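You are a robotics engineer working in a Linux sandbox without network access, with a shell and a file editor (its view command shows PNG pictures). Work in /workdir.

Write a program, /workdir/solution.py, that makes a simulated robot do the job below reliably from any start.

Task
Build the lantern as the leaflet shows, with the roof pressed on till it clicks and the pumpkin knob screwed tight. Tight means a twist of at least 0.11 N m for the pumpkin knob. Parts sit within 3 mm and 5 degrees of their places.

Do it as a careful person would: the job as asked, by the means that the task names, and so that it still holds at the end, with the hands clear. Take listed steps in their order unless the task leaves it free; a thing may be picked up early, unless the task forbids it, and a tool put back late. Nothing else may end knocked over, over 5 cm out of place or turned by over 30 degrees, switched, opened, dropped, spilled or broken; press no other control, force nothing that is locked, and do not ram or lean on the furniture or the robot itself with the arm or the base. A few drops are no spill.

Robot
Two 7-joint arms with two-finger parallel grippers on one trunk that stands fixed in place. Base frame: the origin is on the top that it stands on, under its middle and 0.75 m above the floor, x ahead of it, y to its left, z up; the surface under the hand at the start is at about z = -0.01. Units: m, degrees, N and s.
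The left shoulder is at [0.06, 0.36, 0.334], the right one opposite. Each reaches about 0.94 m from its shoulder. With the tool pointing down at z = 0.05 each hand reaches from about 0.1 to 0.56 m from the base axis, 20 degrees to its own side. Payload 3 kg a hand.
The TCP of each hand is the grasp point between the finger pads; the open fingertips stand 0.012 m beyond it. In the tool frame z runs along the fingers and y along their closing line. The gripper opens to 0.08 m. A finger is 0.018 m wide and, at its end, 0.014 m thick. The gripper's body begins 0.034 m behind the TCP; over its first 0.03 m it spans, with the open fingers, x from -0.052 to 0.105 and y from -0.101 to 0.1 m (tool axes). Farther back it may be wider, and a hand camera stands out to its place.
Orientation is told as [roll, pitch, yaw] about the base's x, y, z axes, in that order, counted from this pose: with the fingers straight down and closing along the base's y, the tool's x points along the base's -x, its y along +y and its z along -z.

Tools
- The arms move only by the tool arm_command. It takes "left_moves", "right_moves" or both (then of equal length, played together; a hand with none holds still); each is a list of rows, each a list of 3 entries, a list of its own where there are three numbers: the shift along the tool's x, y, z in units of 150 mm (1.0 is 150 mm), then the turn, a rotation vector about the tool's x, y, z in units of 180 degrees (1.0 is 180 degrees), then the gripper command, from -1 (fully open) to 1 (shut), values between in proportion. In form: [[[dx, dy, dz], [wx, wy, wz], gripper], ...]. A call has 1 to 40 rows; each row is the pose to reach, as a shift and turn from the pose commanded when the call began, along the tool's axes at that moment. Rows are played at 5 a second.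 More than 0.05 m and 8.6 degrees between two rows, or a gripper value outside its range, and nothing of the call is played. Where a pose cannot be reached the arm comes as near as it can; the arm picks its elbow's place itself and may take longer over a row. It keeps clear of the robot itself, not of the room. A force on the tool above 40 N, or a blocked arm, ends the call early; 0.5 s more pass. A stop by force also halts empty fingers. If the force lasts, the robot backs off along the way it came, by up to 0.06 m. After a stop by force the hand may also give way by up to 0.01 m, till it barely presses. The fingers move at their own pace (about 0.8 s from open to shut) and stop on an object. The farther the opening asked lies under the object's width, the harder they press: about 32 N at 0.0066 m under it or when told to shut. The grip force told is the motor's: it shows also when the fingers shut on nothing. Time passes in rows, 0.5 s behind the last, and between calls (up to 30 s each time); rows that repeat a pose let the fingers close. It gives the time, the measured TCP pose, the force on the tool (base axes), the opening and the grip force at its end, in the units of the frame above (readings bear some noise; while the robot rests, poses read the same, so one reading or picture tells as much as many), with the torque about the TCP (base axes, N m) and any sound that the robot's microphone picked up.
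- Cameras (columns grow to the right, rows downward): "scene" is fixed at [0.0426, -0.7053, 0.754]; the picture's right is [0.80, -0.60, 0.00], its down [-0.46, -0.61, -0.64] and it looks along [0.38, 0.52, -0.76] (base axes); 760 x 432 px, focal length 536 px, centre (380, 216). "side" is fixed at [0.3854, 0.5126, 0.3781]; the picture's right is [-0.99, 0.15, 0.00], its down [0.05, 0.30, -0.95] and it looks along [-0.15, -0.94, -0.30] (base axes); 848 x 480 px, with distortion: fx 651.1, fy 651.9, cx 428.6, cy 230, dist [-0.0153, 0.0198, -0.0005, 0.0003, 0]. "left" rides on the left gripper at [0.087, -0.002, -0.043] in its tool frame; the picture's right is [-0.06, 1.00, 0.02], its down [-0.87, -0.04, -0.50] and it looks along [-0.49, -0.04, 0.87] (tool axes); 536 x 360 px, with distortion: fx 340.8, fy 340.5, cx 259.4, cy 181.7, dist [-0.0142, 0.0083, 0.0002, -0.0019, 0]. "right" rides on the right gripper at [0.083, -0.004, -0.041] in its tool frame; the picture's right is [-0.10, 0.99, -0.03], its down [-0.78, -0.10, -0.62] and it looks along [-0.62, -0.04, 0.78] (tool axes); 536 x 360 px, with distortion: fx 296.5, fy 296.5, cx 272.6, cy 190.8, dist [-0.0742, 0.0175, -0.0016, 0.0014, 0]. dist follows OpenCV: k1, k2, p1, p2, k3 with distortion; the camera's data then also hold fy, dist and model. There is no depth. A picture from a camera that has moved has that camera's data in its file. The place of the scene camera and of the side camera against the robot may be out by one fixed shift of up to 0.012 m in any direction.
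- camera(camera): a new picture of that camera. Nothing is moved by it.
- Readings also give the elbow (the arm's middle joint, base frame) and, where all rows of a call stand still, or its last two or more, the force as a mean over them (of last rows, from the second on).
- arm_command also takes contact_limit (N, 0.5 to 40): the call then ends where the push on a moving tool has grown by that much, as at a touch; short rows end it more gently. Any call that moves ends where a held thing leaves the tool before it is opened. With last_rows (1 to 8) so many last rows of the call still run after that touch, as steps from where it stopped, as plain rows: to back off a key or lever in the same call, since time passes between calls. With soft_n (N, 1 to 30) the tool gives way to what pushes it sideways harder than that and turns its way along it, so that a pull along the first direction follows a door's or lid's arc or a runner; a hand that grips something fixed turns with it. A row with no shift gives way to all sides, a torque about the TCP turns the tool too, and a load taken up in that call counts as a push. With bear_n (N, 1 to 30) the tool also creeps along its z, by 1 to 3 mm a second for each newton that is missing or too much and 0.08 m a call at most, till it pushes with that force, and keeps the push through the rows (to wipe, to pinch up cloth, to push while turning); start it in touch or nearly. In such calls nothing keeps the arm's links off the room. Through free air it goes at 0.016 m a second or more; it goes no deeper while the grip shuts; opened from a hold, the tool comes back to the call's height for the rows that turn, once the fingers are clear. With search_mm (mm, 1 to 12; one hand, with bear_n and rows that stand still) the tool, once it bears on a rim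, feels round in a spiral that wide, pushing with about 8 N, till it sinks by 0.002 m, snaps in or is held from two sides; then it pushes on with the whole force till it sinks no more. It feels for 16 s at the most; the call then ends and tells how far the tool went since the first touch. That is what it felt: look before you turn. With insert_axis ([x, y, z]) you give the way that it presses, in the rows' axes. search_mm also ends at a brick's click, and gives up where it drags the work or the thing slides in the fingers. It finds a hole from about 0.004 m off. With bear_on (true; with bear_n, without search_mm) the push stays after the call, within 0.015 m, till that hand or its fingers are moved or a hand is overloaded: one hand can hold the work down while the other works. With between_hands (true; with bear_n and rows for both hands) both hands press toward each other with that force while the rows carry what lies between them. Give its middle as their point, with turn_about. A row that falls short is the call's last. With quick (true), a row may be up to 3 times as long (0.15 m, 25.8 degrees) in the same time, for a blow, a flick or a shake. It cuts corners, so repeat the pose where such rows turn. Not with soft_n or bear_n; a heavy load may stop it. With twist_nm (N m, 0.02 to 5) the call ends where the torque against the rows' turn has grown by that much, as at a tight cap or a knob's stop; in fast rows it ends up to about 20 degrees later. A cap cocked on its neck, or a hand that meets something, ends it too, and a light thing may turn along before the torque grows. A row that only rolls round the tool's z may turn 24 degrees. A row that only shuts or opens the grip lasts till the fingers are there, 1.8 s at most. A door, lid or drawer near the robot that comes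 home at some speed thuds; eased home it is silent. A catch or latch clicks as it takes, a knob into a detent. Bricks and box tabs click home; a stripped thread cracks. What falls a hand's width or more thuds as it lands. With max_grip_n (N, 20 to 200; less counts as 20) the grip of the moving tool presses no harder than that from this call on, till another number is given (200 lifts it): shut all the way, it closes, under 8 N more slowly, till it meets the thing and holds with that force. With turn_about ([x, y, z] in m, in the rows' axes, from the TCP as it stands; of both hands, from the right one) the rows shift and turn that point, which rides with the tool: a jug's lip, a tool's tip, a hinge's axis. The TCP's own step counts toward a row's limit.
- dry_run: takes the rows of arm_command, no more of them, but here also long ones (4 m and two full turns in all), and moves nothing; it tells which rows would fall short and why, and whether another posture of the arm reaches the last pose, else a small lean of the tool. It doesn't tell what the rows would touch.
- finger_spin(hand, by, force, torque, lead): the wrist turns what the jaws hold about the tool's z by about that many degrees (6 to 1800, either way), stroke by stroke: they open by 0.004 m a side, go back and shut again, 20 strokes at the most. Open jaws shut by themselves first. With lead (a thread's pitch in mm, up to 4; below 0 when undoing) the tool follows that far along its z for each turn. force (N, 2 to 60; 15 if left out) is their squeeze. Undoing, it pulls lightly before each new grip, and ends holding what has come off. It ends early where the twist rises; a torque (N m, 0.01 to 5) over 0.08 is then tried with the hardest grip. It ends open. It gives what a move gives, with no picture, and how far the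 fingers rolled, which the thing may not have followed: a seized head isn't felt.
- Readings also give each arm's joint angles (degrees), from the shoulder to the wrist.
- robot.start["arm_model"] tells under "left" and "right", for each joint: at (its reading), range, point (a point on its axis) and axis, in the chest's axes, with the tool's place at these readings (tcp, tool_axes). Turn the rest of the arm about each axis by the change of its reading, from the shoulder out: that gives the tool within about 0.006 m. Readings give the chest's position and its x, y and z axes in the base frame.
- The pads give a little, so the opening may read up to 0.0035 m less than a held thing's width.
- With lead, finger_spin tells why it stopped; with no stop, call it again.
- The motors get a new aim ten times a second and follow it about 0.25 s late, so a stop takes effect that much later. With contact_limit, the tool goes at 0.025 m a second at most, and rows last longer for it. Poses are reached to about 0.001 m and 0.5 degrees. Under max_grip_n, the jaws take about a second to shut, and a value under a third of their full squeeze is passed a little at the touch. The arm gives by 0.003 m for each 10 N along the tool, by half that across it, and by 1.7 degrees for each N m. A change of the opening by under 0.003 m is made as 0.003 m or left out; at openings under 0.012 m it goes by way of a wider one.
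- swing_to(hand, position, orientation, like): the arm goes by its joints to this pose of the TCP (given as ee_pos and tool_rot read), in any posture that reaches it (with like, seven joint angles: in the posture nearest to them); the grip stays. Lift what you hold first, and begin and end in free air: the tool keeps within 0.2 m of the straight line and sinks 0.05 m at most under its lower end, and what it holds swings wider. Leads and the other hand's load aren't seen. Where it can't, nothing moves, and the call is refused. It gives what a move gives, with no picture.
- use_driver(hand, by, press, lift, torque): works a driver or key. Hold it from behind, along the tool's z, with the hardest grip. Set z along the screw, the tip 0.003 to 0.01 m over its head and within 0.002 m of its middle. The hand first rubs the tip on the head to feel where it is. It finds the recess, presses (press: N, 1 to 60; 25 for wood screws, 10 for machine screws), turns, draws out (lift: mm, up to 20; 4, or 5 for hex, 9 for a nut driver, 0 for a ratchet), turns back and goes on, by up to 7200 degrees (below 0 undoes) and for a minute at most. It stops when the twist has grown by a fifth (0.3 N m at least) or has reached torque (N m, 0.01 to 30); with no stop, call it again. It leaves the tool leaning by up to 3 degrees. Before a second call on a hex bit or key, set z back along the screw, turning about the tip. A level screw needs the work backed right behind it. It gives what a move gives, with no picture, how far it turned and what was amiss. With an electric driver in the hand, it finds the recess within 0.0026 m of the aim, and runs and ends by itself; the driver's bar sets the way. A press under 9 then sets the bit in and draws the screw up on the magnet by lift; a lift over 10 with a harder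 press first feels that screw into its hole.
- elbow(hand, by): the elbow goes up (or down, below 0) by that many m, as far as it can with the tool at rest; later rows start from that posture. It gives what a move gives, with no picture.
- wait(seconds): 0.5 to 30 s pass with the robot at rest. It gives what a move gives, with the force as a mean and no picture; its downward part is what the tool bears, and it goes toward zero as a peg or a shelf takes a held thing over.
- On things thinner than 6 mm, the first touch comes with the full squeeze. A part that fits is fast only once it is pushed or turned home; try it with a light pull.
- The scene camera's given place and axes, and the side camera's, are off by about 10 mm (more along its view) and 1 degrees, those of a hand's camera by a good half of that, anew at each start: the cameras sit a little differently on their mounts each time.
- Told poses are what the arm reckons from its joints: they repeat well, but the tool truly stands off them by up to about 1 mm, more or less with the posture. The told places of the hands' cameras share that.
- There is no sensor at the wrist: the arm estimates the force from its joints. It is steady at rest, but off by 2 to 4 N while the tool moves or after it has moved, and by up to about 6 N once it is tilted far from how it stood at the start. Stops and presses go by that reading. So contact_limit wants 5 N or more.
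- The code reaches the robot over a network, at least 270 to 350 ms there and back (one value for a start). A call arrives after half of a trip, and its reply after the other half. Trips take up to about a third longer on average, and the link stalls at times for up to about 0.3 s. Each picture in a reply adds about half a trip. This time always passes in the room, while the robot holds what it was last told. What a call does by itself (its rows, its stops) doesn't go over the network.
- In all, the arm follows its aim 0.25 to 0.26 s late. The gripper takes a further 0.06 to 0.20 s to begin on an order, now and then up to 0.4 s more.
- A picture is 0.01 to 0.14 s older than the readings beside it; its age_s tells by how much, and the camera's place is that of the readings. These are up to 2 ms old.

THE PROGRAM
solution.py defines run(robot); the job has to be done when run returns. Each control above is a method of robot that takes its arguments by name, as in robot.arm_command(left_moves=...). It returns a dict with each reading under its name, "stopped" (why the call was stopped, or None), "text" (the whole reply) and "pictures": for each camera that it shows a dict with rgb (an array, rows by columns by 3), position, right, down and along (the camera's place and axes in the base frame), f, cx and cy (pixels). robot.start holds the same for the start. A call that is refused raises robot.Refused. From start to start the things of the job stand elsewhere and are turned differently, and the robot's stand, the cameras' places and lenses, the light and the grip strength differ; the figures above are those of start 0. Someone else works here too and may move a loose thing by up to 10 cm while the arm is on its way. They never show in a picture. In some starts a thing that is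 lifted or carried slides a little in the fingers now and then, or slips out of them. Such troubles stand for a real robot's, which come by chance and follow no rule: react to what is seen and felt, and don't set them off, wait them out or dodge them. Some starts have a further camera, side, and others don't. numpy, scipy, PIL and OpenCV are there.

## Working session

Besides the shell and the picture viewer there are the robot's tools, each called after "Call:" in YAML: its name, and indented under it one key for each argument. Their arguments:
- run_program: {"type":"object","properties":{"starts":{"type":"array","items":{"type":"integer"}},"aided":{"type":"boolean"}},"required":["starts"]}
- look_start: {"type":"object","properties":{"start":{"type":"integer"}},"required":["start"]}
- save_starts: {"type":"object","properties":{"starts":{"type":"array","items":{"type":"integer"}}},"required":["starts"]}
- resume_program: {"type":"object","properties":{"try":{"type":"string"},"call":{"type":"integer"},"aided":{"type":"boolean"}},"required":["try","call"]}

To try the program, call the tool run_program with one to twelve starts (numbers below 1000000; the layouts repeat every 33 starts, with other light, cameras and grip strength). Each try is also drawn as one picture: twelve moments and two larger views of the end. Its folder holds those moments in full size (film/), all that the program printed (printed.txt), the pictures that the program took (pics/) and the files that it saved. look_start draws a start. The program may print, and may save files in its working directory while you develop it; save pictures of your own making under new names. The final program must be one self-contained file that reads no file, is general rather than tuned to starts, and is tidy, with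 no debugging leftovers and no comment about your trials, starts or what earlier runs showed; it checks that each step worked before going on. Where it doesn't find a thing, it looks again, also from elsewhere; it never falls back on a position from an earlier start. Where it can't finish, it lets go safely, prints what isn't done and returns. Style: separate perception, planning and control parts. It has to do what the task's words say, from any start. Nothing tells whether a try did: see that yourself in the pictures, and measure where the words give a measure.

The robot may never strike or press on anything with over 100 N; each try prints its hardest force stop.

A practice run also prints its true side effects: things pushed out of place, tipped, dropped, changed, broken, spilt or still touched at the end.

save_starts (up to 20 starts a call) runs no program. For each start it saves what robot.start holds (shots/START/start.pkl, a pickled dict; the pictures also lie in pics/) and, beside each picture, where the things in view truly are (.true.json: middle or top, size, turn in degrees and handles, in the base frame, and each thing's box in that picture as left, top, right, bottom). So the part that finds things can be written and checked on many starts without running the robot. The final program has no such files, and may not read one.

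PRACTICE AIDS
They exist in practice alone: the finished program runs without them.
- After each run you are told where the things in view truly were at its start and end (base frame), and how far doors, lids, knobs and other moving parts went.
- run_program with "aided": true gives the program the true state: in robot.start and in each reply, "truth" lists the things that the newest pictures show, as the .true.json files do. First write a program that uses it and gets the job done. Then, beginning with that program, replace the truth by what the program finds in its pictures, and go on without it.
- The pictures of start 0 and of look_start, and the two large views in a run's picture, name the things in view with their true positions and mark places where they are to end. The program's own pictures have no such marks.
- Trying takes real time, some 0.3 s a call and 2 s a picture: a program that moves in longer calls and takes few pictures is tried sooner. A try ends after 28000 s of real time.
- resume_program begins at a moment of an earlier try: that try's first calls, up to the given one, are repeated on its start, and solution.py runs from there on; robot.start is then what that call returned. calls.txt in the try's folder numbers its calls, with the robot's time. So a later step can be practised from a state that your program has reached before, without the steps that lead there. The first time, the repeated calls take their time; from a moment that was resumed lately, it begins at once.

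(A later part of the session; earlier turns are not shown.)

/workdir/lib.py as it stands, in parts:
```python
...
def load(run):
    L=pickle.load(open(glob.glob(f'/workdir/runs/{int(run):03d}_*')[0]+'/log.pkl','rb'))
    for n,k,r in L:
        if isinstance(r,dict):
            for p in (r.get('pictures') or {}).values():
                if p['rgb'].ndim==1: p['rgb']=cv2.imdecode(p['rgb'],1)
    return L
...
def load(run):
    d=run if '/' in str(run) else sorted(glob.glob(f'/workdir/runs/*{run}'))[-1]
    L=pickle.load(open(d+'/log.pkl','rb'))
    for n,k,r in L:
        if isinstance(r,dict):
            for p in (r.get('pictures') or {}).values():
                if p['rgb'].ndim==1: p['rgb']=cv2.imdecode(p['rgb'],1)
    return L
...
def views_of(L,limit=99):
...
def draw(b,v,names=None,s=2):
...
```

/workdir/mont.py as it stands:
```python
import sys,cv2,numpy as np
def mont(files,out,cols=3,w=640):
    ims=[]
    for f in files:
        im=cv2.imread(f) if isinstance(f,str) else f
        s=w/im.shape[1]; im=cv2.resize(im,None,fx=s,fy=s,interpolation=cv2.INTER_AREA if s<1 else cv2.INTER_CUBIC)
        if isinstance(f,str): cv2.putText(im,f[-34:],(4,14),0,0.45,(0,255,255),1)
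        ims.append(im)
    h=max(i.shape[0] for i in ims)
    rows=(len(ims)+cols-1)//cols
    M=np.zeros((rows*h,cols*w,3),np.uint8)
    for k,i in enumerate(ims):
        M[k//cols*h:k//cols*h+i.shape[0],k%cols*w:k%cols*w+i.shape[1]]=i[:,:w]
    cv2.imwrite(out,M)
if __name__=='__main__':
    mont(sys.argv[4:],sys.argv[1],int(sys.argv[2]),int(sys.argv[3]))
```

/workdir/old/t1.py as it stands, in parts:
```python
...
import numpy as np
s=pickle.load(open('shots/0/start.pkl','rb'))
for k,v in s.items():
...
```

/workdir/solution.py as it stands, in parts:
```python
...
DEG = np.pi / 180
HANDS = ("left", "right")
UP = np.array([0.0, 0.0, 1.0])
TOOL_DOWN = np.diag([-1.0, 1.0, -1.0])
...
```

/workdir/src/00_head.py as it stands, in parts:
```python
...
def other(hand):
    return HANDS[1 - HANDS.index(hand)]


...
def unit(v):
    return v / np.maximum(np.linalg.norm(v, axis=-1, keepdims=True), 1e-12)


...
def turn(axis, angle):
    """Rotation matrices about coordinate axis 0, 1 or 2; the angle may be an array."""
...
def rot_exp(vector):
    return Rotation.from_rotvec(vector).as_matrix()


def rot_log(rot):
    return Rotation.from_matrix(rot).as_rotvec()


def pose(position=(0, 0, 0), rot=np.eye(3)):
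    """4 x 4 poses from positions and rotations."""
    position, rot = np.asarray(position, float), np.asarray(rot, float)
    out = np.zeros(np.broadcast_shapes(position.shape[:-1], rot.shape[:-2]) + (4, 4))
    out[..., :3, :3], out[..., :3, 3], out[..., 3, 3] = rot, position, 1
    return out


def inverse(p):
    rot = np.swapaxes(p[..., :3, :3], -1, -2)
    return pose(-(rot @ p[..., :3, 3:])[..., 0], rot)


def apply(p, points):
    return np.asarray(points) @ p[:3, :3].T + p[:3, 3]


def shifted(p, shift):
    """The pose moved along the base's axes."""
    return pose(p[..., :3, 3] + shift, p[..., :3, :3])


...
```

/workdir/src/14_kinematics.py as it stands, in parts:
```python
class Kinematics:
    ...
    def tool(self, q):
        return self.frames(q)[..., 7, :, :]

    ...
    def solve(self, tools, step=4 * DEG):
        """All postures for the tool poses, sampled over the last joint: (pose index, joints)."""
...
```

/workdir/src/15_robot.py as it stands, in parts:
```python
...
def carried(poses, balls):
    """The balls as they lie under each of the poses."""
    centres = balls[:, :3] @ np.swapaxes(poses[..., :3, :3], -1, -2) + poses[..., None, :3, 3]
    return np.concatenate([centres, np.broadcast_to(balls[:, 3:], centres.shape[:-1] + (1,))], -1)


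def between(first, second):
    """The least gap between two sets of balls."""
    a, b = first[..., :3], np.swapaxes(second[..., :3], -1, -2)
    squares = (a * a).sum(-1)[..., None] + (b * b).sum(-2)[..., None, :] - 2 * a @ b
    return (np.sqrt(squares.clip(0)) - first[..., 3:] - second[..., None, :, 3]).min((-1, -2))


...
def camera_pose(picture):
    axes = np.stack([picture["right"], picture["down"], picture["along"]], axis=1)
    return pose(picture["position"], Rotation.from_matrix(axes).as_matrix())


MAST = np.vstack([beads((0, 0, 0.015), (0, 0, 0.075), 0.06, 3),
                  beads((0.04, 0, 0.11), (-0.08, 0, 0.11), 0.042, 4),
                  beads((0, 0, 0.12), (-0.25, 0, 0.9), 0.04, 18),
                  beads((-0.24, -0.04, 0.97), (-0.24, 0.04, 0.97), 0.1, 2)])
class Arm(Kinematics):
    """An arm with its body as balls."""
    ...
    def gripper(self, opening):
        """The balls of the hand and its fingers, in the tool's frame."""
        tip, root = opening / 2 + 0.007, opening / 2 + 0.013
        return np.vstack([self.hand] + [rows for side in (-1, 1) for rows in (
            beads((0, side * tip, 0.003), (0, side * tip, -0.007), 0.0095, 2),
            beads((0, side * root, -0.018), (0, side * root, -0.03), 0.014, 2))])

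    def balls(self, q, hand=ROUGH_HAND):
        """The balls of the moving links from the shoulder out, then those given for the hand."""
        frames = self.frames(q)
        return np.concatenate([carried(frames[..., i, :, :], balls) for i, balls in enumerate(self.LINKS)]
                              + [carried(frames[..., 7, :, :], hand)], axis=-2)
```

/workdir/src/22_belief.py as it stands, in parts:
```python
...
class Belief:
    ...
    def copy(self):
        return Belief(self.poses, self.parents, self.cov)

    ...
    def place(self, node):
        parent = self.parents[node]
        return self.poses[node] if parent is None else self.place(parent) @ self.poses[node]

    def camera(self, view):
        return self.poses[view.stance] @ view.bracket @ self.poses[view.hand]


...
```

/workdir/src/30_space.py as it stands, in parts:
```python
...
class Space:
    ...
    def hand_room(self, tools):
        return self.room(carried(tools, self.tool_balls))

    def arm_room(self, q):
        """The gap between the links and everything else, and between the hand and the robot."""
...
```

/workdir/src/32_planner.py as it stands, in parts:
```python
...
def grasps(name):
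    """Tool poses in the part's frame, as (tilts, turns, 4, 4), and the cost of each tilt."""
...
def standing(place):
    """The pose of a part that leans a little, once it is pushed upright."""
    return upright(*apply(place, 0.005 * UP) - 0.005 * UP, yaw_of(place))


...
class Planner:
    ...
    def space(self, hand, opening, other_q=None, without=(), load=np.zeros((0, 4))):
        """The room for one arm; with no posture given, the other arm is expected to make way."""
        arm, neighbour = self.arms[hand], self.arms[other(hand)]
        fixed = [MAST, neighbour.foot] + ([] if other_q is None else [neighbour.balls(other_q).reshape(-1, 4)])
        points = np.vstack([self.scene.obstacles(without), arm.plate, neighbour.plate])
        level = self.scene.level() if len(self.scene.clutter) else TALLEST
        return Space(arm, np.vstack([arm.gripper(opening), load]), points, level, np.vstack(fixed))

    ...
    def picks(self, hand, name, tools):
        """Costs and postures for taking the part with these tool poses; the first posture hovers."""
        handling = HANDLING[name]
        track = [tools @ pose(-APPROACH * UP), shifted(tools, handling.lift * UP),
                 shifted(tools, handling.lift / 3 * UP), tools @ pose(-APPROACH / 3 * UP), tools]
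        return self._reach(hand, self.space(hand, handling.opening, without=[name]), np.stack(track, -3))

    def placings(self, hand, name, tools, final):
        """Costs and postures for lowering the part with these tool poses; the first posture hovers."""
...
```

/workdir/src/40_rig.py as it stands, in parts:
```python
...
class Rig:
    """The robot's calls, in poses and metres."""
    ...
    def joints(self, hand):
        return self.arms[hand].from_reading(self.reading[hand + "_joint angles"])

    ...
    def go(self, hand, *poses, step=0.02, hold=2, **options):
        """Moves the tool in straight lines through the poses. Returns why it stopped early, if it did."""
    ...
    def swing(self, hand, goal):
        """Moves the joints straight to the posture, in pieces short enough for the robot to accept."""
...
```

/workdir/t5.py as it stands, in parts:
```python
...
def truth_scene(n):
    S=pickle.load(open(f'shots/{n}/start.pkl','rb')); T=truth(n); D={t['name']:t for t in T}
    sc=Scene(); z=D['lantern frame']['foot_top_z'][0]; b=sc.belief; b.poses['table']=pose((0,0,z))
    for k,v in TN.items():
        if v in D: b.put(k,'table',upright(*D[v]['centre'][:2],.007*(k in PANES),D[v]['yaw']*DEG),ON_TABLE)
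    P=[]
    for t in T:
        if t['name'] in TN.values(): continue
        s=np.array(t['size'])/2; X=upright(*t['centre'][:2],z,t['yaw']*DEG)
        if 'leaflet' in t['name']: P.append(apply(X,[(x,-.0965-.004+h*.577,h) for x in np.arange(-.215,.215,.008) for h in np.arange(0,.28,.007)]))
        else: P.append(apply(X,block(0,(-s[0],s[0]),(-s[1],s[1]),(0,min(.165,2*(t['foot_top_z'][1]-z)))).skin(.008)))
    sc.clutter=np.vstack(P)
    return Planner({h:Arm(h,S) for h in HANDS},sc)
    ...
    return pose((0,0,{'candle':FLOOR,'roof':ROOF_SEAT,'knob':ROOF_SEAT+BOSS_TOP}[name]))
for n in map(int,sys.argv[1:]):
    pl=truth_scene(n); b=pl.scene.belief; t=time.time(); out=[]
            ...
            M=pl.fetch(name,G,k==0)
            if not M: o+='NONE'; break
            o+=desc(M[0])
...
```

View /workdir/v/a.png

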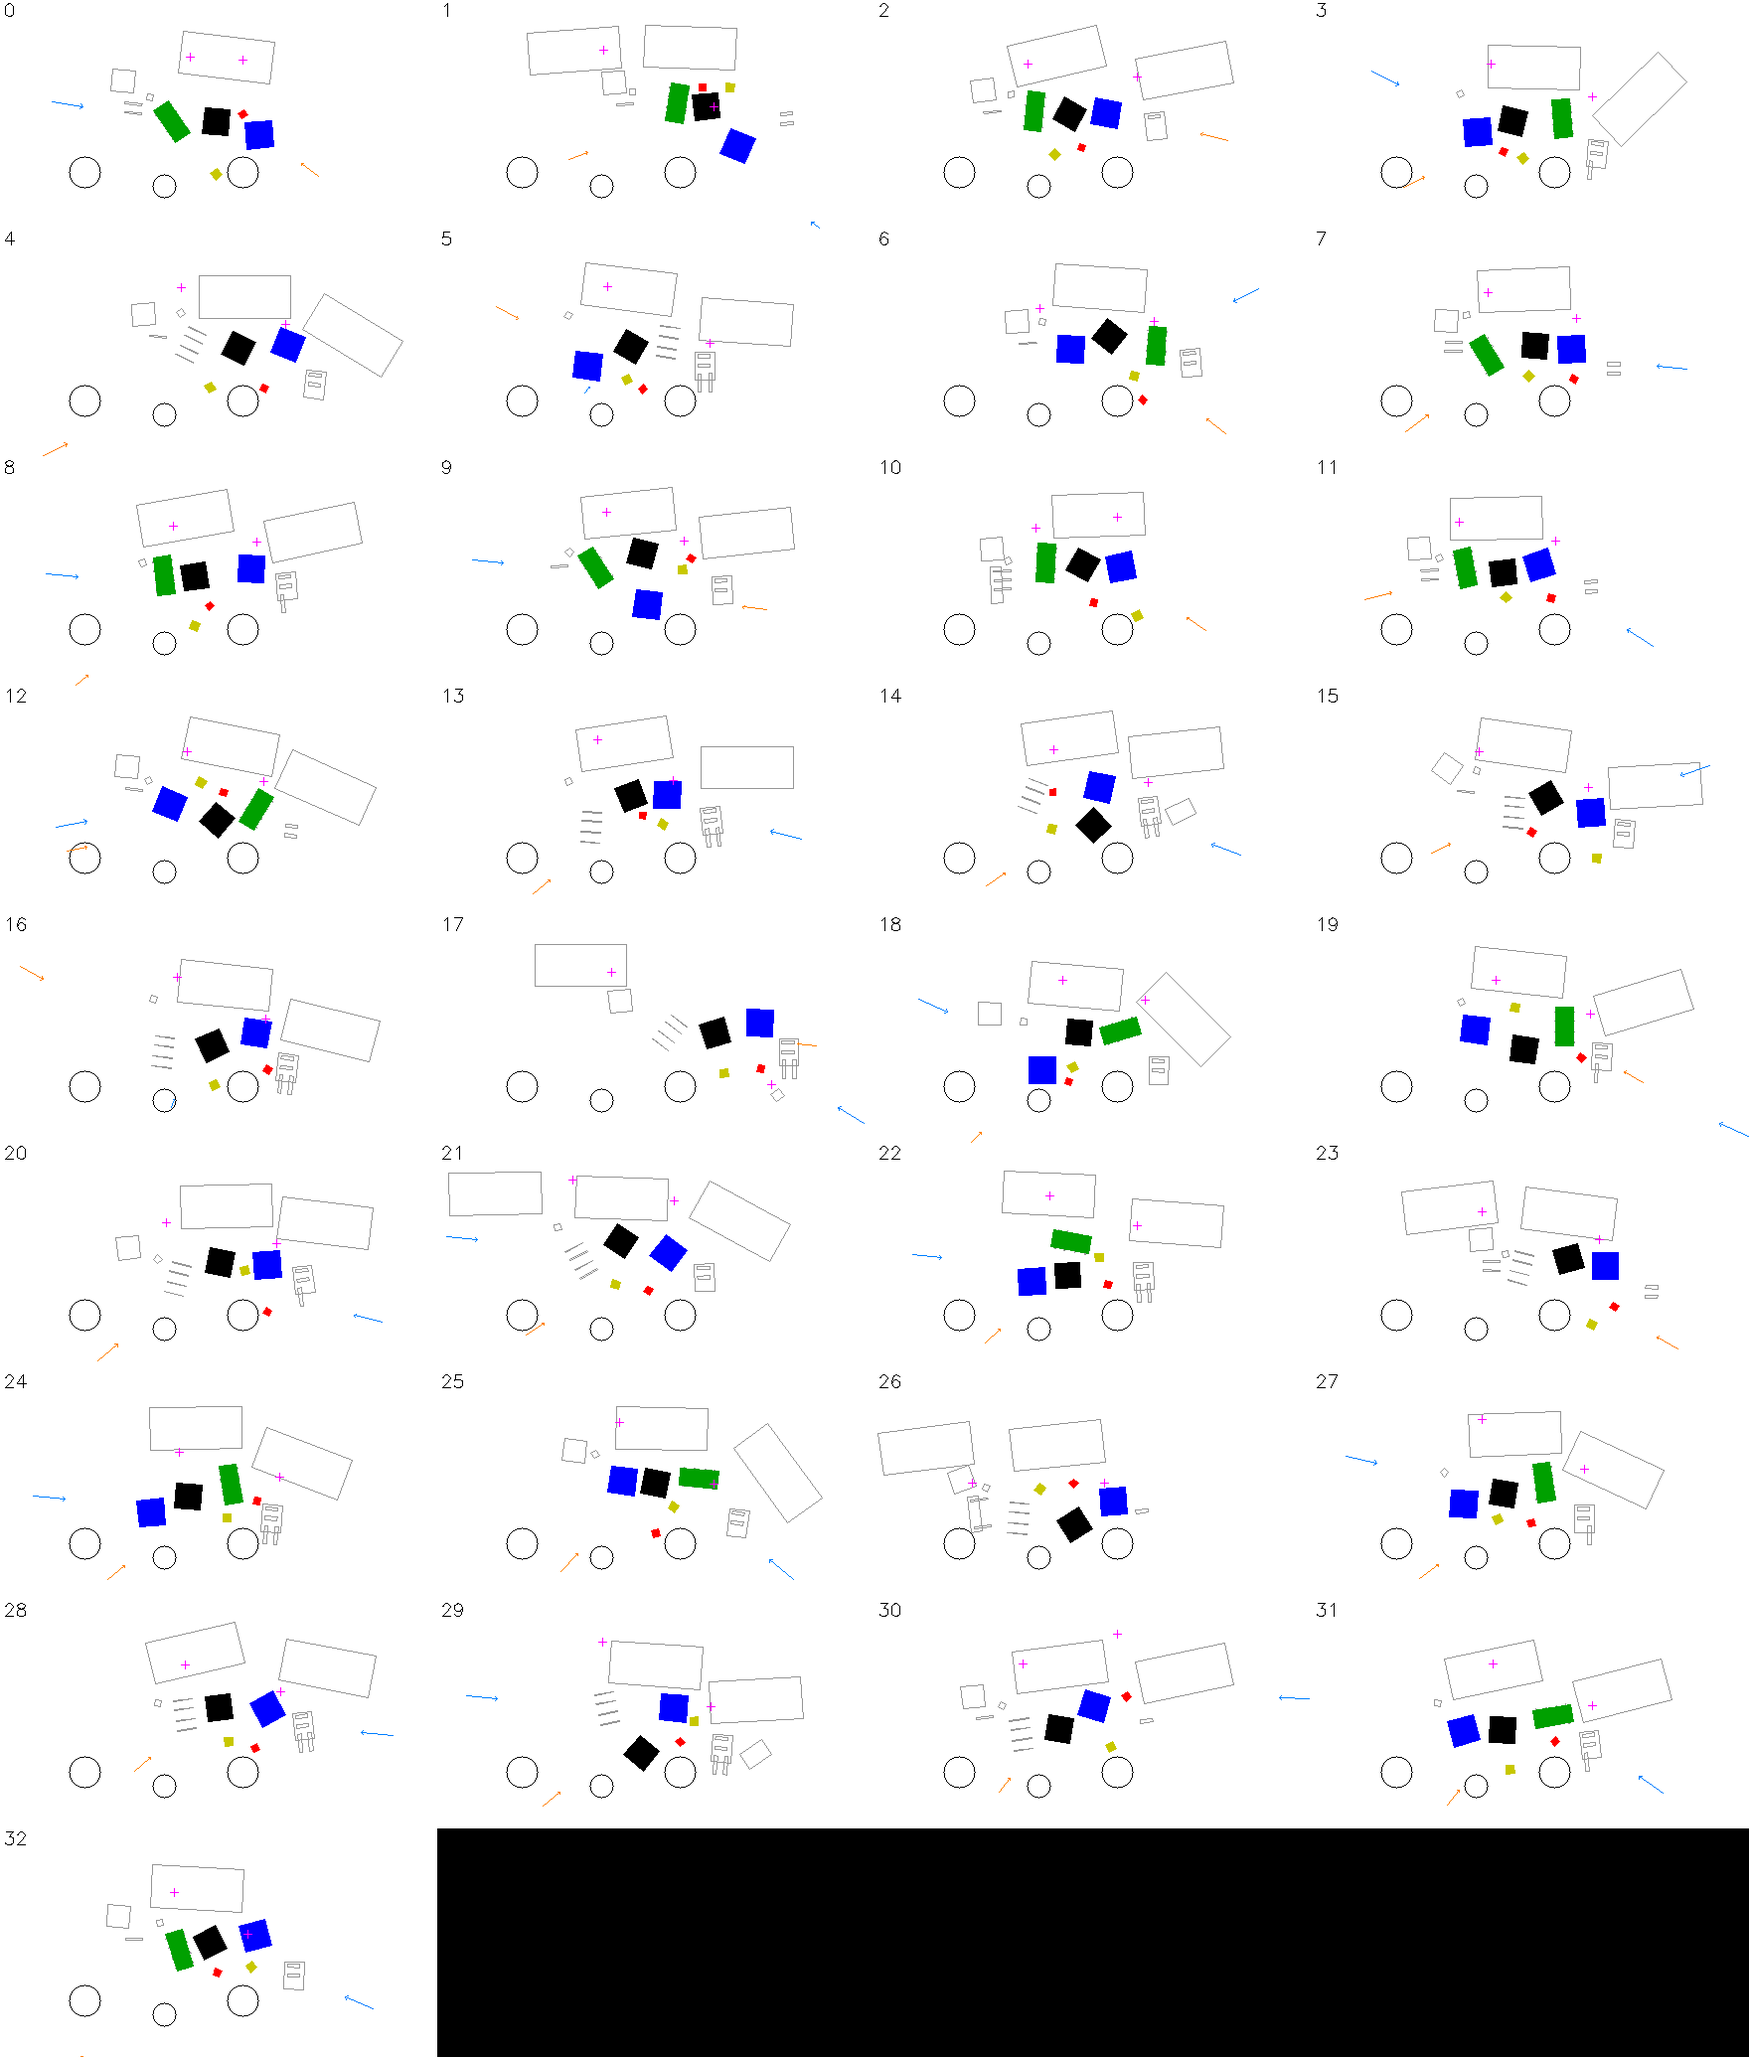

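View /workdir/start0/pics/000_scene.png

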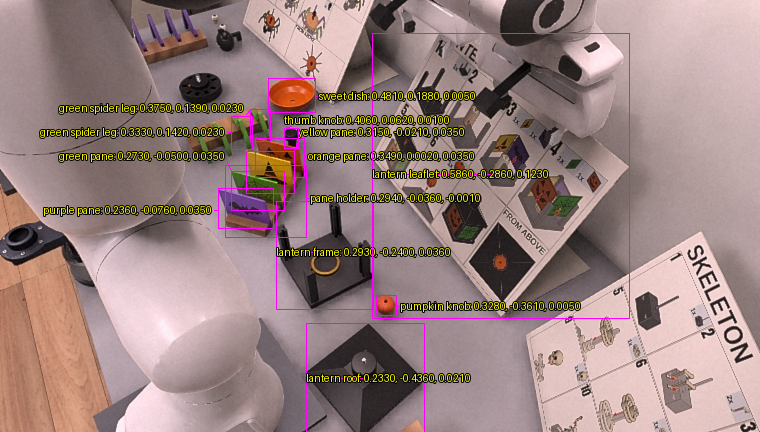

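```bash
cd /workdir && python3 - <<'E'
s=open('t5.py').read()
a,b=s.split("for n in map(int,sys.argv[1:]):")
open('t5lib.py','w').write(a)
open('t5.py','w').write("from t5lib import *\n"+'''
def diag(pl,name,G):
    holds,_=grasps(name); src=standing(pl.scene.belief.place(name))
    for h in HANDS:
        sp=pl.space(h,HANDLING[name].opening,without=[name])
        hr=sp.hand_room(src@holds); c=pl.picks(h,name,src@holds)[0]
        ik=np.zeros(holds.shape[:2],bool).ravel(); i,q=pl.arms[h].solve((src@holds).reshape(-1,4,4)); ik[i]=1
        ar=np.full(len(ik),-1.); 
        if len(i): np.maximum.at(ar,i,sp.arm_room(q))
        e=pl.placings(h,name,G@holds,True)[0]; hr2=pl.space(h,HANDLING[name].width+.01,without=[name]).hand_room(G@holds)
        ok=(hr>.003).ravel()
        print('    ',name,h,'pick: handroom max %.1f n=%d, ik %d, both %d armroom %.3f feasible %d'%(hr.max()*1e3,ok.sum(),ik.sum(),(ok&ik).sum(),ar[ok].max(initial=-1),np.isfinite(c).sum()),'| place handroom %.1f feasible %d'%(hr2.max()*1e3,np.isfinite(e).sum()))
for n in map(int,sys.argv[1:]):'''+b.replace("o+='NONE'; break","o+='NONE'; diag(pl,name,G); break"))
E
(python3 t5.py 1 4 16 19 20 23 25 32 > /tmp/a.txt &) ; python3 t5.py 6 3 13 14 24 26 29 31; sleep 15; cat /tmp/a.txt
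```

```text
     candle left pick: handroom max 34.2 n=108, ik 80, both 48 armroom -0.023 feasible 0 | place handroom 23.4 feasible 24
     candle right pick: handroom max 34.2 n=107, ik 194, both 85 armroom 0.030 feasible 0 | place handroom 23.4 feasible 8
6 13s NONE | R3.8 t10 q5=23 | R5.1 t20 q5=34 | R3.8 t20 q5=34 | R4.5 t20 q5=74 | L0.0 q5=-0 | R11.9 t-15 q5=131>>L3.2 q5=-0
     green pane left pick: handroom max 40.0 n=14, ik 8, both 8 armroom 0.013 feasible 0 | place handroom 7.7 feasible 12
     green pane right pick: handroom max 40.0 n=14, ik 14, both 14 armroom 0.025 feasible 0 | place handroom 7.7 feasible 10
3 4s L0.8 q5=0 | L2.5 q5=4 | L3.6 t-10 q5=-4 | NONE | L1.7 t-10 q5=3 | L0.0 q5=-0 | L3.2 q5=0
     green pane left pick: handroom max 8.5 n=14, ik 14, both 14 armroom 0.004 feasible 0 | place handroom 7.7 feasible 12
     green pane right pick: handroom max 8.5 n=14, ik 14, both 14 armroom 0.004 feasible 0 | place handroom 7.7 feasible 10
13 8s L0.5 q5=-0 | L3.2 q5=-0 | L2.3 q5=0 | NONE | R2.7 t10 q5=-3 | L0.0 q5=-0 | L9.2 t45 q5=69>>L3.2 q5=0
     orange pane left pick: handroom max 40.0 n=14, ik 14, both 14 armroom 0.040 feasible 14 | place handroom 7.7 feasible 0
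     orange pane right pick: handroom max 40.0 n=14, ik 14, both 14 armroom 0.040 feasible 14 | place handroom 7.7 feasible 0
14 4s L0.4 q5=0 | L3.5 q5=0 | L2.6 q5=0 | L2.1 q5=0 | NONE | L0.3 q5=0 | L3.5 q5=-0
     yellow pane left pick: handroom max 2.2 n=0, ik 10, both 0 armroom -1.000 feasible 0 | place handroom 7.7 feasible 12
     yellow pane right pick: handroom max 2.2 n=0, ik 14, both 0 armroom -1.000 feasible 0 | place handroom 7.7 feasible 12
24 9s L2.2 t-15 q5=-12 | NONE | L2.4 q5=-0 | L1.7 q5=0 | L1.3 q5=0 | R0.8 q5=-0 | R9.6 t30 q5=-21>>L3.2 q5=-0
     yellow pane left pick: handroom max 8.5 n=11, ik 14, both 11 armroom 0.040 feasible 1 | place handroom 7.7 feasible 0
     yellow pane right pick: handroom max 8.5 n=14, ik 14, both 14 armroom 0.040 feasible 5 | place handroom 7.7 feasible 0
     purple pane left pick: handroom max 21.3 n=14, ik 14, both 14 armroom 0.040 feasible 0 | place handroom 7.7 feasible 12
     purple pane right pick: handroom max 21.3 n=13, ik 14, both 13 armroom 0.034 feasible 1 | place handroom 7.7 feasible 3
26 4s L0.0 q5=-0 | NONE | NONE | L4.0 t10 q5=16 | L2.5 t10 q5=15 | L0.1 q5=3 | L3.2 q5=-0
     purple pane left pick: handroom max 21.0 n=12, ik 14, both 12 armroom 0.040 feasible 12 | place handroom 7.7 feasible 0
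     purple pane right pick: handroom max 21.0 n=12, ik 14, both 12 armroom 0.040 feasible 12 | place handroom 7.7 feasible 0
29 11s L1.1 t-15 q5=-1 | L3.2 q5=0 | NONE | L2.6 q5=0 | L1.3 q5=-0 | L0.0 q5=0 | L8.8 t-15 q5=-5>>L3.2 q5=-0
     orange pane left pick: handroom max 7.8 n=2, ik 0, both 0 armroom -1.000 feasible 0 | place handroom 7.7 feasible 12
     orange pane right pick: handroom max 7.8 n=2, ik 14, both 2 armroom 0.040 feasible 0 | place handroom 7.7 feasible 5
31 11s L0.0 q5=11 | L4.7 t-20 q5=13 | L2.3 q5=-0 | L1.3 q5=2 | NONE | L0.3 q5=0 | L8.9 t-15 q5=-11>>L3.2 q5=-0
     orange pane left pick: handroom max 40.0 n=11, ik 12, both 10 armroom 0.040 feasible 9 | place handroom 7.7 feasible 0
     orange pane right pick: handroom max 40.0 n=11, ik 14, both 11 armroom 0.040 feasible 0 | place handroom 7.7 feasible 11
     knob left pick: handroom max 1.1 n=0, ik 0, both 0 armroom -1.000 feasible 0 | place handroom 11.5 feasible 0
     knob right pick: handroom max 1.1 n=0, ik 166, both 0 armroom -1.000 feasible 0 | place handroom 11.5 feasible 19
1 16s R1.0 q5=-0 | R4.6 t10 q5=-39 | R3.6 q5=-0 | R3.6 t10 q5=-36 | NONE | R4.1 t10 q5=1>>R0.8 q5=-0 | NONE
     knob left pick: handroom max 5.1 n=27, ik 50, both 9 armroom -0.071 feasible 0 | place handroom 11.5 feasible 15
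     knob right pick: handroom max 5.1 n=27, ik 144, both 26 armroom 0.002 feasible 0 | place handroom 11.5 feasible 0
4 16s L0.6 q5=-0 | L3.0 q5=-0 | L2.4 q5=0 | L1.8 q5=-51 | L1.3 q5=-0 | R3.1 t10 q5=5>>L0.0 q5=0 | NONE
     orange pane left pick: handroom max 40.0 n=14, ik 14, both 14 armroom -0.015 feasible 0 | place handroom 7.7 feasible 11
     orange pane right pick: handroom max 40.0 n=14, ik 14, both 14 armroom -0.015 feasible 0 | place handroom 7.7 feasible 6
     knob left pick: handroom max 2.4 n=0, ik 40, both 0 armroom -1.000 feasible 0 | place handroom 11.5 feasible 17
     knob right pick: handroom max 2.4 n=0, ik 150, both 0 armroom -1.000 feasible 0 | place handroom 11.5 feasible 0
16 9s L1.4 t-15 q5=-3 | L3.1 q5=-0 | L1.3 q5=0 | L5.7 t-30 q5=-129 | NONE | L3.7 t-10 q5=4 | NONE
     knob left pick: handroom max 5.7 n=4, ik 26, both 0 armroom -1.000 feasible 0 | place handroom 11.5 feasible 16
     knob right pick: handroom max 5.7 n=4, ik 162, both 4 armroom 0.007 feasible 0 | place handroom 11.5 feasible 0
19 10s L0.0 q5=-0 | L3.7 t-10 q5=0 | L2.9 q5=-0 | L2.0 t-10 q5=1 | L2.3 t-20 q5=-6 | L0.0 q5=-0 | NONE
     orange pane left pick: handroom max 40.0 n=14, ik 14, both 14 armroom -0.007 feasible 0 | place handroom 7.7 feasible 12
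     orange pane right pick: handroom max 40.0 n=14, ik 14, both 14 armroom -0.007 feasible 0 | place handroom 7.7 feasible 8
     knob left pick: handroom max 9.1 n=120, ik 44, both 27 armroom -0.063 feasible 0 | place handroom 11.5 feasible 16
     knob right pick: handroom max 9.1 n=120, ik 142, both 99 armroom 0.009 feasible 0 | place handroom 11.5 feasible 0
20 15s L0.1 q5=4 | L3.1 q5=0 | L2.7 q5=-0 | L1.3 q5=0 | NONE | R4.4 t20 q5=-21>>L0.0 q5=-0 | NONE
```

```bash
cd /workdir && cat /tmp/a.txt | tail -9; cat > t6.py <<'E'
from lib import *
ims=[]
for run in ('125','103'):
    L=load(run); rig,sc,V,T=views_of(L)
    for v in V:
        cam=sc.belief.camera(v); loc=apply(inverse(cam),np.array([0,0,.08])); px=loc[:2]/loc[2]*v.lens[0,0]+v.lens[:2,2]
        if loc[2]>0 and 40<px[0]<500 and 20<px[1]<340:
            im=draw(sc.belief,v,[],2)
            for b in MAST[:10]:
                l=apply(inverse(cam),b[:3]); p=(l[:2]/l[2]*v.lens[0,0]+v.lens[:2,2])*2
                cv2.circle(im,tuple(p.astype(int)),int(2*b[3]/l[2]*v.lens[0,0]),(0,0,255),1)
            im=np.pad(im,((200,200),(200,200),(0,0))); x,y=(px*2).astype(int)
            ims.append(im[y:y+400,x:x+400])
for n in range(33):
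    S=pickle.load(open(f'shots/{n}/start.pkl','rb'))
    for c in('scene','side'):
        p=S['pictures'].get(c)
        if p is None: continue
        cam=camera_pose(p); l=apply(inverse(cam),np.array([0,0,.08])); px=l[:2]/l[2]*p['f']+(p['cx'],p['cy'])
        if l[2]>0 and 30<px[0]<p['rgb'].shape[1]-30 and 30<px[1]<p['rgb'].shape[0]-30 and p['position'][0]>.3:
            s=l[2]/p['f']/.0007; im=cv2.resize(p['rgb'][...,::-1],None,fx=s,fy=s,interpolation=cv2.INTER_CUBIC)
            for b in MAST[:10]:
                l=apply(inverse(cam),b[:3]); q=(l[:2]/l[2]*p['f']+(p['cx'],p['cy']))*s
                cv2.circle(im,tuple(q.astype(int)),int(s*b[3]/l[2]*p['f']),(0,0,255),1)
            im=np.pad(im,((200,200),(200,200),(0,0))); x,y=(px*s).astype(int); im=im[y:y+400,x:x+400].copy(); cv2.putText(im,f'{n}{c}',(3,16),0,.6,(0,255,0))
            ims.append(im)
print(len(ims)); mont(ims[:16],'v/a.png',4,400)
E
python3 t6.py
```

```text
     knob left pick: handroom max 9.1 n=120, ik 44, both 27 armroom -0.063 feasible 0 | place handroom 11.5 feasible 16
     knob right pick: handroom max 9.1 n=120, ik 142, both 99 armroom 0.009 feasible 0 | place handroom 11.5 feasible 0
20 15s L0.1 q5=4 | L3.1 q5=0 | L2.7 q5=-0 | L1.3 q5=0 | NONE | R4.4 t20 q5=-21>>L0.0 q5=-0 | NONE
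     knob left pick: handroom max 9.1 n=120, ik 0, both 0 armroom -1.000 feasible 0 | place handroom 11.5 feasible 0
     knob right pick: handroom max 9.1 n=120, ik 166, both 119 armroom 0.040 feasible 46 | place handroom 11.5 feasible 0
23 18s R4.4 t45 q5=-1>>L1.1 t15 q5=-0 | L3.6 t10 q5=5 | L2.6 q5=41 | L2.5 t-10 q5=41 | R3.1 t10 q5=-23 | R4.9 t-20 q5=-8 | NONE
     knob left pick: handroom max 7.4 n=13, ik 168, both 13 armroom 0.006 feasible 0 | place handroom 11.5 feasible 16
     knob right pick: handroom max 7.4 n=13, ik 146, both 9 armroom 0.006 feasible 0 | place handroom 11.5 feasible 17
25 8s L0.8 q5=0 | R4.3 t-20 q5=-8 | R4.5 t-20 q5=-3 | L2.3 q5=-4 | R2.2 t10 q5=-9 | L0.0 q5=-0 | NONE
23
```

View /workdir/v/a.png

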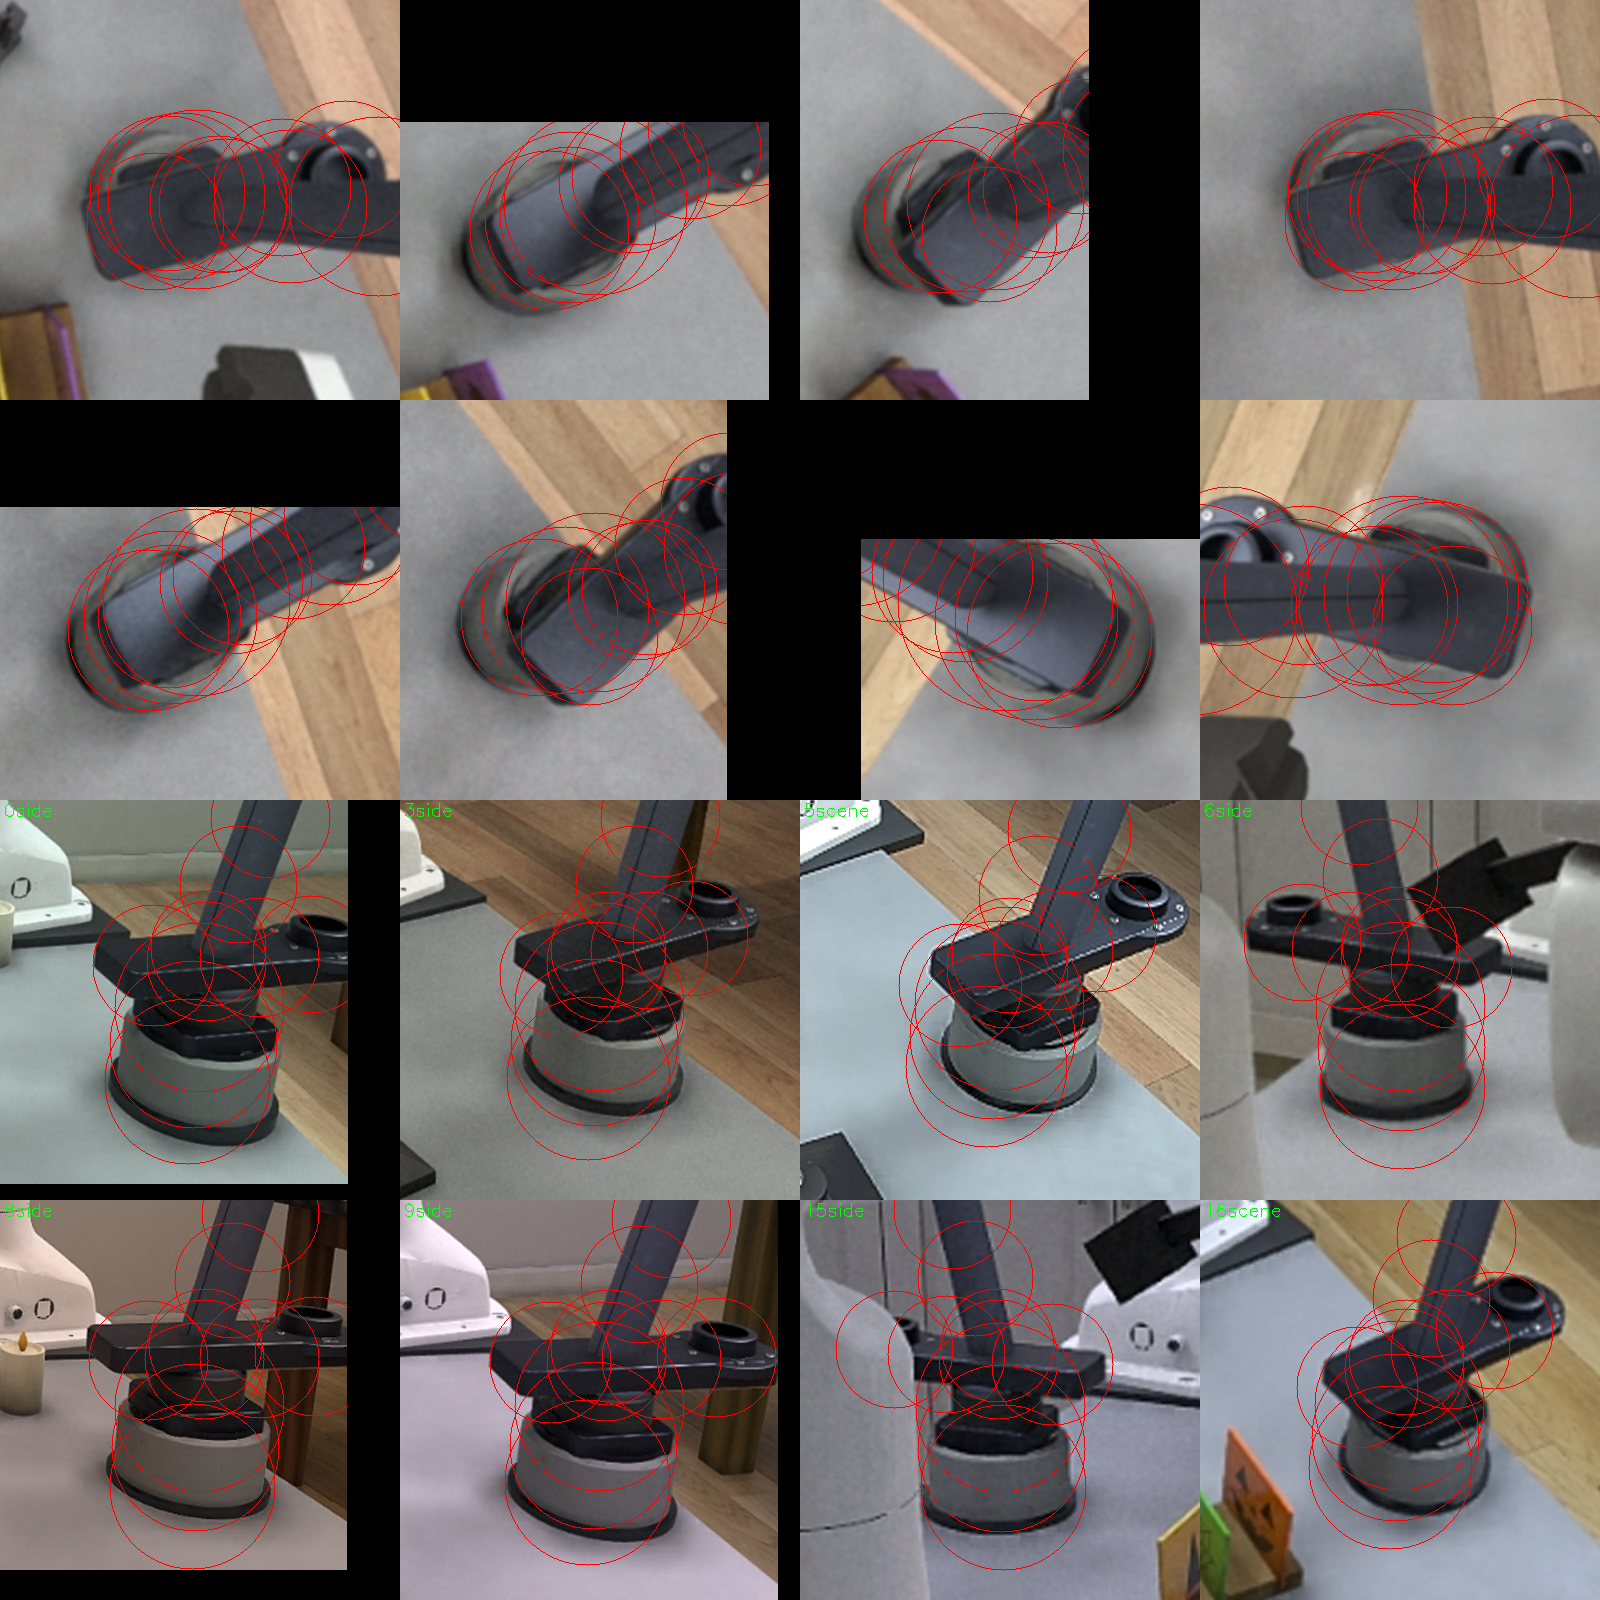

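```bash
cd /workdir && cat > exp/s2.py <<'E'
def run(robot):
    rig=Rig(robot); rng=np.random.default_rng(0)
    for h in HANDS:
        T=rig.tool(h); rig.go(h,shifted(T,UP*max(0.0,0.42-T[2,3])),step=.03,hold=0)
    rig.swing('right',np.array([-75,-25,0,-115,0,95,0])*DEG)
    def dry(tag,h,poses):
        T=rig.tool(h); rows=[[(apply(inverse(T),p[:3,3])/.15).tolist(),(rot_log(T[:3,:3].T@p[:3,:3])/np.pi).tolist(),0.5] for p in poses]
        r=robot.r.dry_run(**{h+'_moves':rows}); print(tag,r['text'][:420].replace('\n',' | '))
    def P(x,y,z,yaw=0): return pose((x,y,z),turn(2,yaw*DEG)@TOOL_DOWN)
    xs=np.arange(.25,.055,-.005)
    dry('mast yaw-90 z.065 x=.25-5mm*(row-1)','left',[P(x,0,.065,-90) for x in xs])
    dry('mast yaw-90 z.12','left',[P(x,0,.12,-90) for x in xs])
    dry('mast yaw0 (camera to mast) z.065','left',[P(x,0,.065,0) for x in xs])
    dry('mast down x=.13 z=.2-5mm','left',[P(.13,0,z,-90) for z in np.arange(.2,.005,-.005)])
    dry('other foot y=-.1-5mm z=.08','left',[P(.1,y,.08,-180+1) for y in np.arange(-.1,-.295,-.005)])
    dry('other foot y=-.1-5mm z=.015','left',[P(.1,y,.015,-180+1) for y in np.arange(-.1,-.295,-.005)])
    dry('other foot x=.35-5mm y=-.3 z=.08','left',[P(x,-.3,.08,-90) for x in np.arange(.35,.155,-.005)])
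    dry('own foot y=-.71-5mm z=.015 x=.08','right',[P(.08,y,.015,-90) for y in np.arange(-.71,-.515,.005)])
    dry('own foot yaw-180 y=-.71-5mm z=.015 x=.08','right',[P(.08,y,.015,-180) for y in np.arange(-.71,-.515,.005)])
E
./mk exp/s2.py exp/dev.py
```

```text
(no output)
```

Call:
run_program:
  starts: [0]
  aided: true

```text
start 0: the program ran to its end; ended at 12 s after 13 calls; force stops 0; side effects: none; picture: runs/013_start0/film.png
truly, at the start (base frame, m): lantern frame middle [0.293, -0.24, 0.036], turned -95.0 degrees; battery candle middle [0.054, -0.24, 0.026], turned -137.0 degrees; orange pane middle [0.349, 0.002, 0.035], turned 125.0 degrees; green pane middle [0.273, -0.05, 0.035], turned -55.0 degrees; purple pane middle [0.236, -0.076, 0.035], turned -55.0 degrees; yellow pane middle [0.315, -0.021, 0.035], turned 125.0 degrees; lantern roof middle [0.233, -0.436, 0.021], turned -85.0 degrees; pumpkin knob middle [0.328, -0.361, 0.005], turned -142.0 degrees; lantern leaflet middle [0.586, -0.286, 0.123], turned -97.0 degrees; thumb knob middle [0.406, 0.062, 0.01], turned 81.0 degrees; pane holder middle [0.294, -0.036, -0.001], turned -55.0 degrees; green spider leg middle [0.375, 0.139, 0.023], turned -95.0 degrees; sweet dish middle [0.481, 0.188, 0.005], turned 85.0 degrees; green spider leg middle [0.333, 0.142, 0.023], turned -95.0 degrees
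truly, at the end (base frame, m): lantern frame middle [0.293, -0.24, 0.036], turned -95.0 degrees; battery candle middle [0.054, -0.24, 0.026], turned -137.0 degrees; orange pane middle [0.349, 0.002, 0.035], turned 125.0 degrees; green pane middle [0.273, -0.05, 0.035], turned -55.0 degrees; purple pane middle [0.236, -0.076, 0.035], turned -55.0 degrees; yellow pane middle [0.315, -0.021, 0.035], turned 125.0 degrees; lantern roof middle [0.233, -0.436, 0.021], turned -85.0 degrees; pumpkin knob middle [0.328, -0.361, 0.005], turned -142.0 degrees; lantern leaflet middle [0.586, -0.286, 0.123], turned -97.0 degrees
```

```bash
cd /workdir && d=$(ls -dt runs/* | head -1); echo $d; cut -c1-600 $d/printed.txt | grep -v '^ *$'
```

```text
runs/013_start0
  #1 arm_command left 1.9 [0.5896, -0.1195, 0.419] [0.0, 0.0, 0.0] q [44 33 -3 59  1 88 42]  F [1.2, -0.2, -0.7] 0.0 g 0.08 0.0 
  #2 arm_command right 4.0 [0.5725, -0.3602, 0.4202] [0.0, 0.0, 0.0] q [  0  -9   0 116   0  73   0]  F [0.6, -1.2, 0.6] -0.03 g 0.08 0.1 
  #3 swing_to right 6.2 [0.4375, -0.6501, 0.4831] [0.0, -2.4, -37.6] q [-37 -17   0 115   0  79   0] dq 1 F [0.0, -0.8, 1.3] 0.14 g 0.08 0.1 
  #4 swing_to right 8.4 [0.1711, -0.7759, 0.5391] [0.1, -5.2, -75.0] q [-72 -25  -2 115  -1  85   1] dq 3 F [2.1, -1.9, 0.6] 0.02 g 0.08 0.0 
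mast yaw-90 z.065 x=.25-5mm*(row-1) left hand would fall short: row 28, 29, 30, 31, 32, 33, 34, 35, 36, 37, 38, 39 (row 28: the arm would meet the robot's body; short by 0.004 m and 0.0 degrees; no clear posture reaches the last pose from here)
mast yaw-90 z.12 left hand would fall short: row 31, 32, 33, 34, 35, 36, 37, 38, 39 (row 31: the arm would meet the robot's body; short by 0.006 m and 0.0 degrees; no clear posture reaches the last pose from here)
mast yaw0 (camera to mast) z.065 left hand would fall short: row 28, 29, 30, 31, 32, 33, 34, 35, 36, 37, 38, 39 (row 28: the arm would meet the robot's body; short by 0.006 m and 0.0 degrees; no clear posture reaches the last pose from here)
mast down x=.13 z=.2-5mm left hand would fall short: row 31, 32, 33, 34, 35, 36, 37, 38, 39 (row 31: the arm would meet the robot's body; short by 0.004 m and 0.0 degrees; no clear posture reaches the last pose from here; it does with the tool turned by [0.0, 15.0, 0.0] degrees about the base axes)
other foot y=-.1-5mm z=.08 left hand would fall short: row 14, 15, 16, 17, 18, 19, 20, 21, 22, 23, 24, 25, 26, 27, 28, 29, 30, 31, 32, 33, 34, 35, 36, 37, 38, 39 (row 14: the arm would meet the robot's body; short by 0.006 m and 0.0 degrees; no clear posture reaches the last pose from here)
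other foot y=-.1-5mm z=.015 left hand would fall short: row 14, 15, 16, 17, 18, 19, 20, 21, 22, 23, 24, 25, 26, 27, 28, 29, 30, 31, 32, 33, 34, 35, 36, 37, 38, 39 (row 14: the arm would meet the robot's body; short by 0.006 m and 0.0 degrees; no clear posture reaches the last pose from here)
other foot x=.35-5mm y=-.3 z=.08 left hand would fall short: row 21, 22, 23, 24, 25, 26, 27, 28, 29, 30, 31, 32, 33, 34, 35, 36, 37, 38, 39 (row 21: the arm would meet the robot's body; short by 0.003 m and 0.0 degrees; no clear posture reaches the last pose from here)
own foot y=-.71-5mm z=.015 x=.08 right hand would fall short: row 30, 31, 32, 33, 34, 35, 36, 37, 38, 39 (row 30: joint 4, 6 at its end (1 is at the shoulder); short by 0.007 m and 0.0 degrees; no clear posture reaches the last pose from here; it does with the tool turned by [30.0, 0.0, 0.0] degrees about the base axes)
own foot yaw-180 y=-.71-5mm z=.015 x=.08 right hand would fall short: row 34, 35, 36, 37, 38, 39 (row 34: joint 1, 4 at its end (1 is at the shoulder); short by 0.007 m and 0.0 degrees; no clear posture reaches the last pose from here; it does with the tool turned by [30.0, 0.0, 0.0] degrees about the base axes)
```

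```bash
cd /workdir && cat > exp/s2.py <<'E'
def run(robot):
    import re,pickle
    rig=Rig(robot); rng=np.random.default_rng(0); out=[]
    for h in HANDS:
        T=rig.tool(h); rig.go(h,shifted(T,UP*max(0.0,0.42-T[2,3])),step=.03,hold=0)
    rig.swing('right',np.array([-75,-25,0,-115,0,95,0])*DEG)
    def dry(tag,h,poses):
        T=rig.tool(h); rows=[[(apply(inverse(T),p[:3,3])/.15).tolist(),(rot_log(T[:3,:3].T@p[:3,:3])/np.pi).tolist(),0.0] for p in poses]
        try: r=robot.r.dry_run(**{h+'_moves':rows})
        except robot.Refused as e: print(e); return
        out.append((tag,h,poses,r['text'],{k:rig.joints(k) for k in HANDS}))
    def line(c,a,r0,r1,z,R): return [pose((c[0]+r*np.cos(a),c[1]+r*np.sin(a),z),R) for r in np.linspace(r0,r1,40)]
    for k in range(70):
        a=rng.uniform(20,95)*DEG; R=rot_exp(np.array([-np.sin(a),np.cos(a),0])*rng.choice([0,0,15,30,45])*DEG)@turn(2,rng.uniform(-180,60)*DEG)@TOOL_DOWN
        dry('foot','left',line((.06,-.36),a,.24,.06,rng.choice([.012,.04,.08,.14,.2]),R))
    for k in range(40):
        a=rng.uniform(-60,0)*DEG; R=turn(2,rng.uniform(-180,60)*DEG)@TOOL_DOWN
        dry('mast','left',line((0,0),a,.22,.03,rng.choice([.012,.04,.08,.14,.2]),R))
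    for k in range(50):
        a=rng.uniform(-100,-30)*DEG; R=rot_exp(np.array([-np.sin(a),np.cos(a),0])*rng.choice([25,35,45])*DEG)@turn(2,a+rng.uniform(-130,130)*DEG)@TOOL_DOWN
        dry('own','right',line((.06,-.36),a,.26,.06,rng.choice([.012,.04]),R))
    rig.swing('right',np.array([-10,-15,0,-140,0,170,0])*DEG)
    c=apply(rig.tool('right'),(0,0,-.06))
    for k in range(50):
        a=rng.uniform(70,130)*DEG; R=turn(2,rng.uniform(-180,60)*DEG)@TOOL_DOWN
        dry('hand','left',line(c,a,.36,.06,c[2]+rng.uniform(-.2,-.02),R))
    pickle.dump(out,open('dry.pkl','wb'))
E
./mk exp/s2.py exp/dev.py
cat > t7.py <<'E'
from lib import *
import re
d=sorted(glob.glob('runs/*/dry.pkl'))[-1]; D=pickle.load(open(d,'rb')); S=pickle.load(open('shots/0/start.pkl','rb')); A={h:Arm(h,S) for h in HANDS}
R={}
for tag,h,P,text,Q in D:
    m=re.search(r'\(row (\d+): ([^;]*); short by ([\d.]+)',text)
    if not m: R.setdefault((tag,'ok'),[]).append(0); continue
    k=int(m[1])-1; why=m[2]
    if k==0: R.setdefault((tag,'first '+why[:22]),[]).append(0); continue
    T=shifted(P[k],unit(P[0][:3,3]-P[k][:3,3])*float(m[3]))
    o=other(h); F={'foot':np.vstack([A[o].foot,A[o].balls(Q[o])]),'mast':MAST,'own':A[h].foot,'hand':A[o].balls(Q[o],A[o].gripper(.08))}[tag]
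    B=carried(T,A[h].gripper(.04)); g=[between(b[None],F) for b in B]; j=np.argmin(g)
    R.setdefault((tag,why[:34] if 'meet' in why else 'joint'),[]).append((round(min(g)*1e3),tuple(int(x) for x in (A[h].gripper(.04)[j,:3]*1e3).round()),int(T[2,3]*1e3)))
for k,v in R.items(): print(k,len(v),' '.join(str(x).replace(' ','') for x in sorted(v)) if 'meet' in k[1] and 'first' not in k[1] else '')
E
```

```text
(no output)
```

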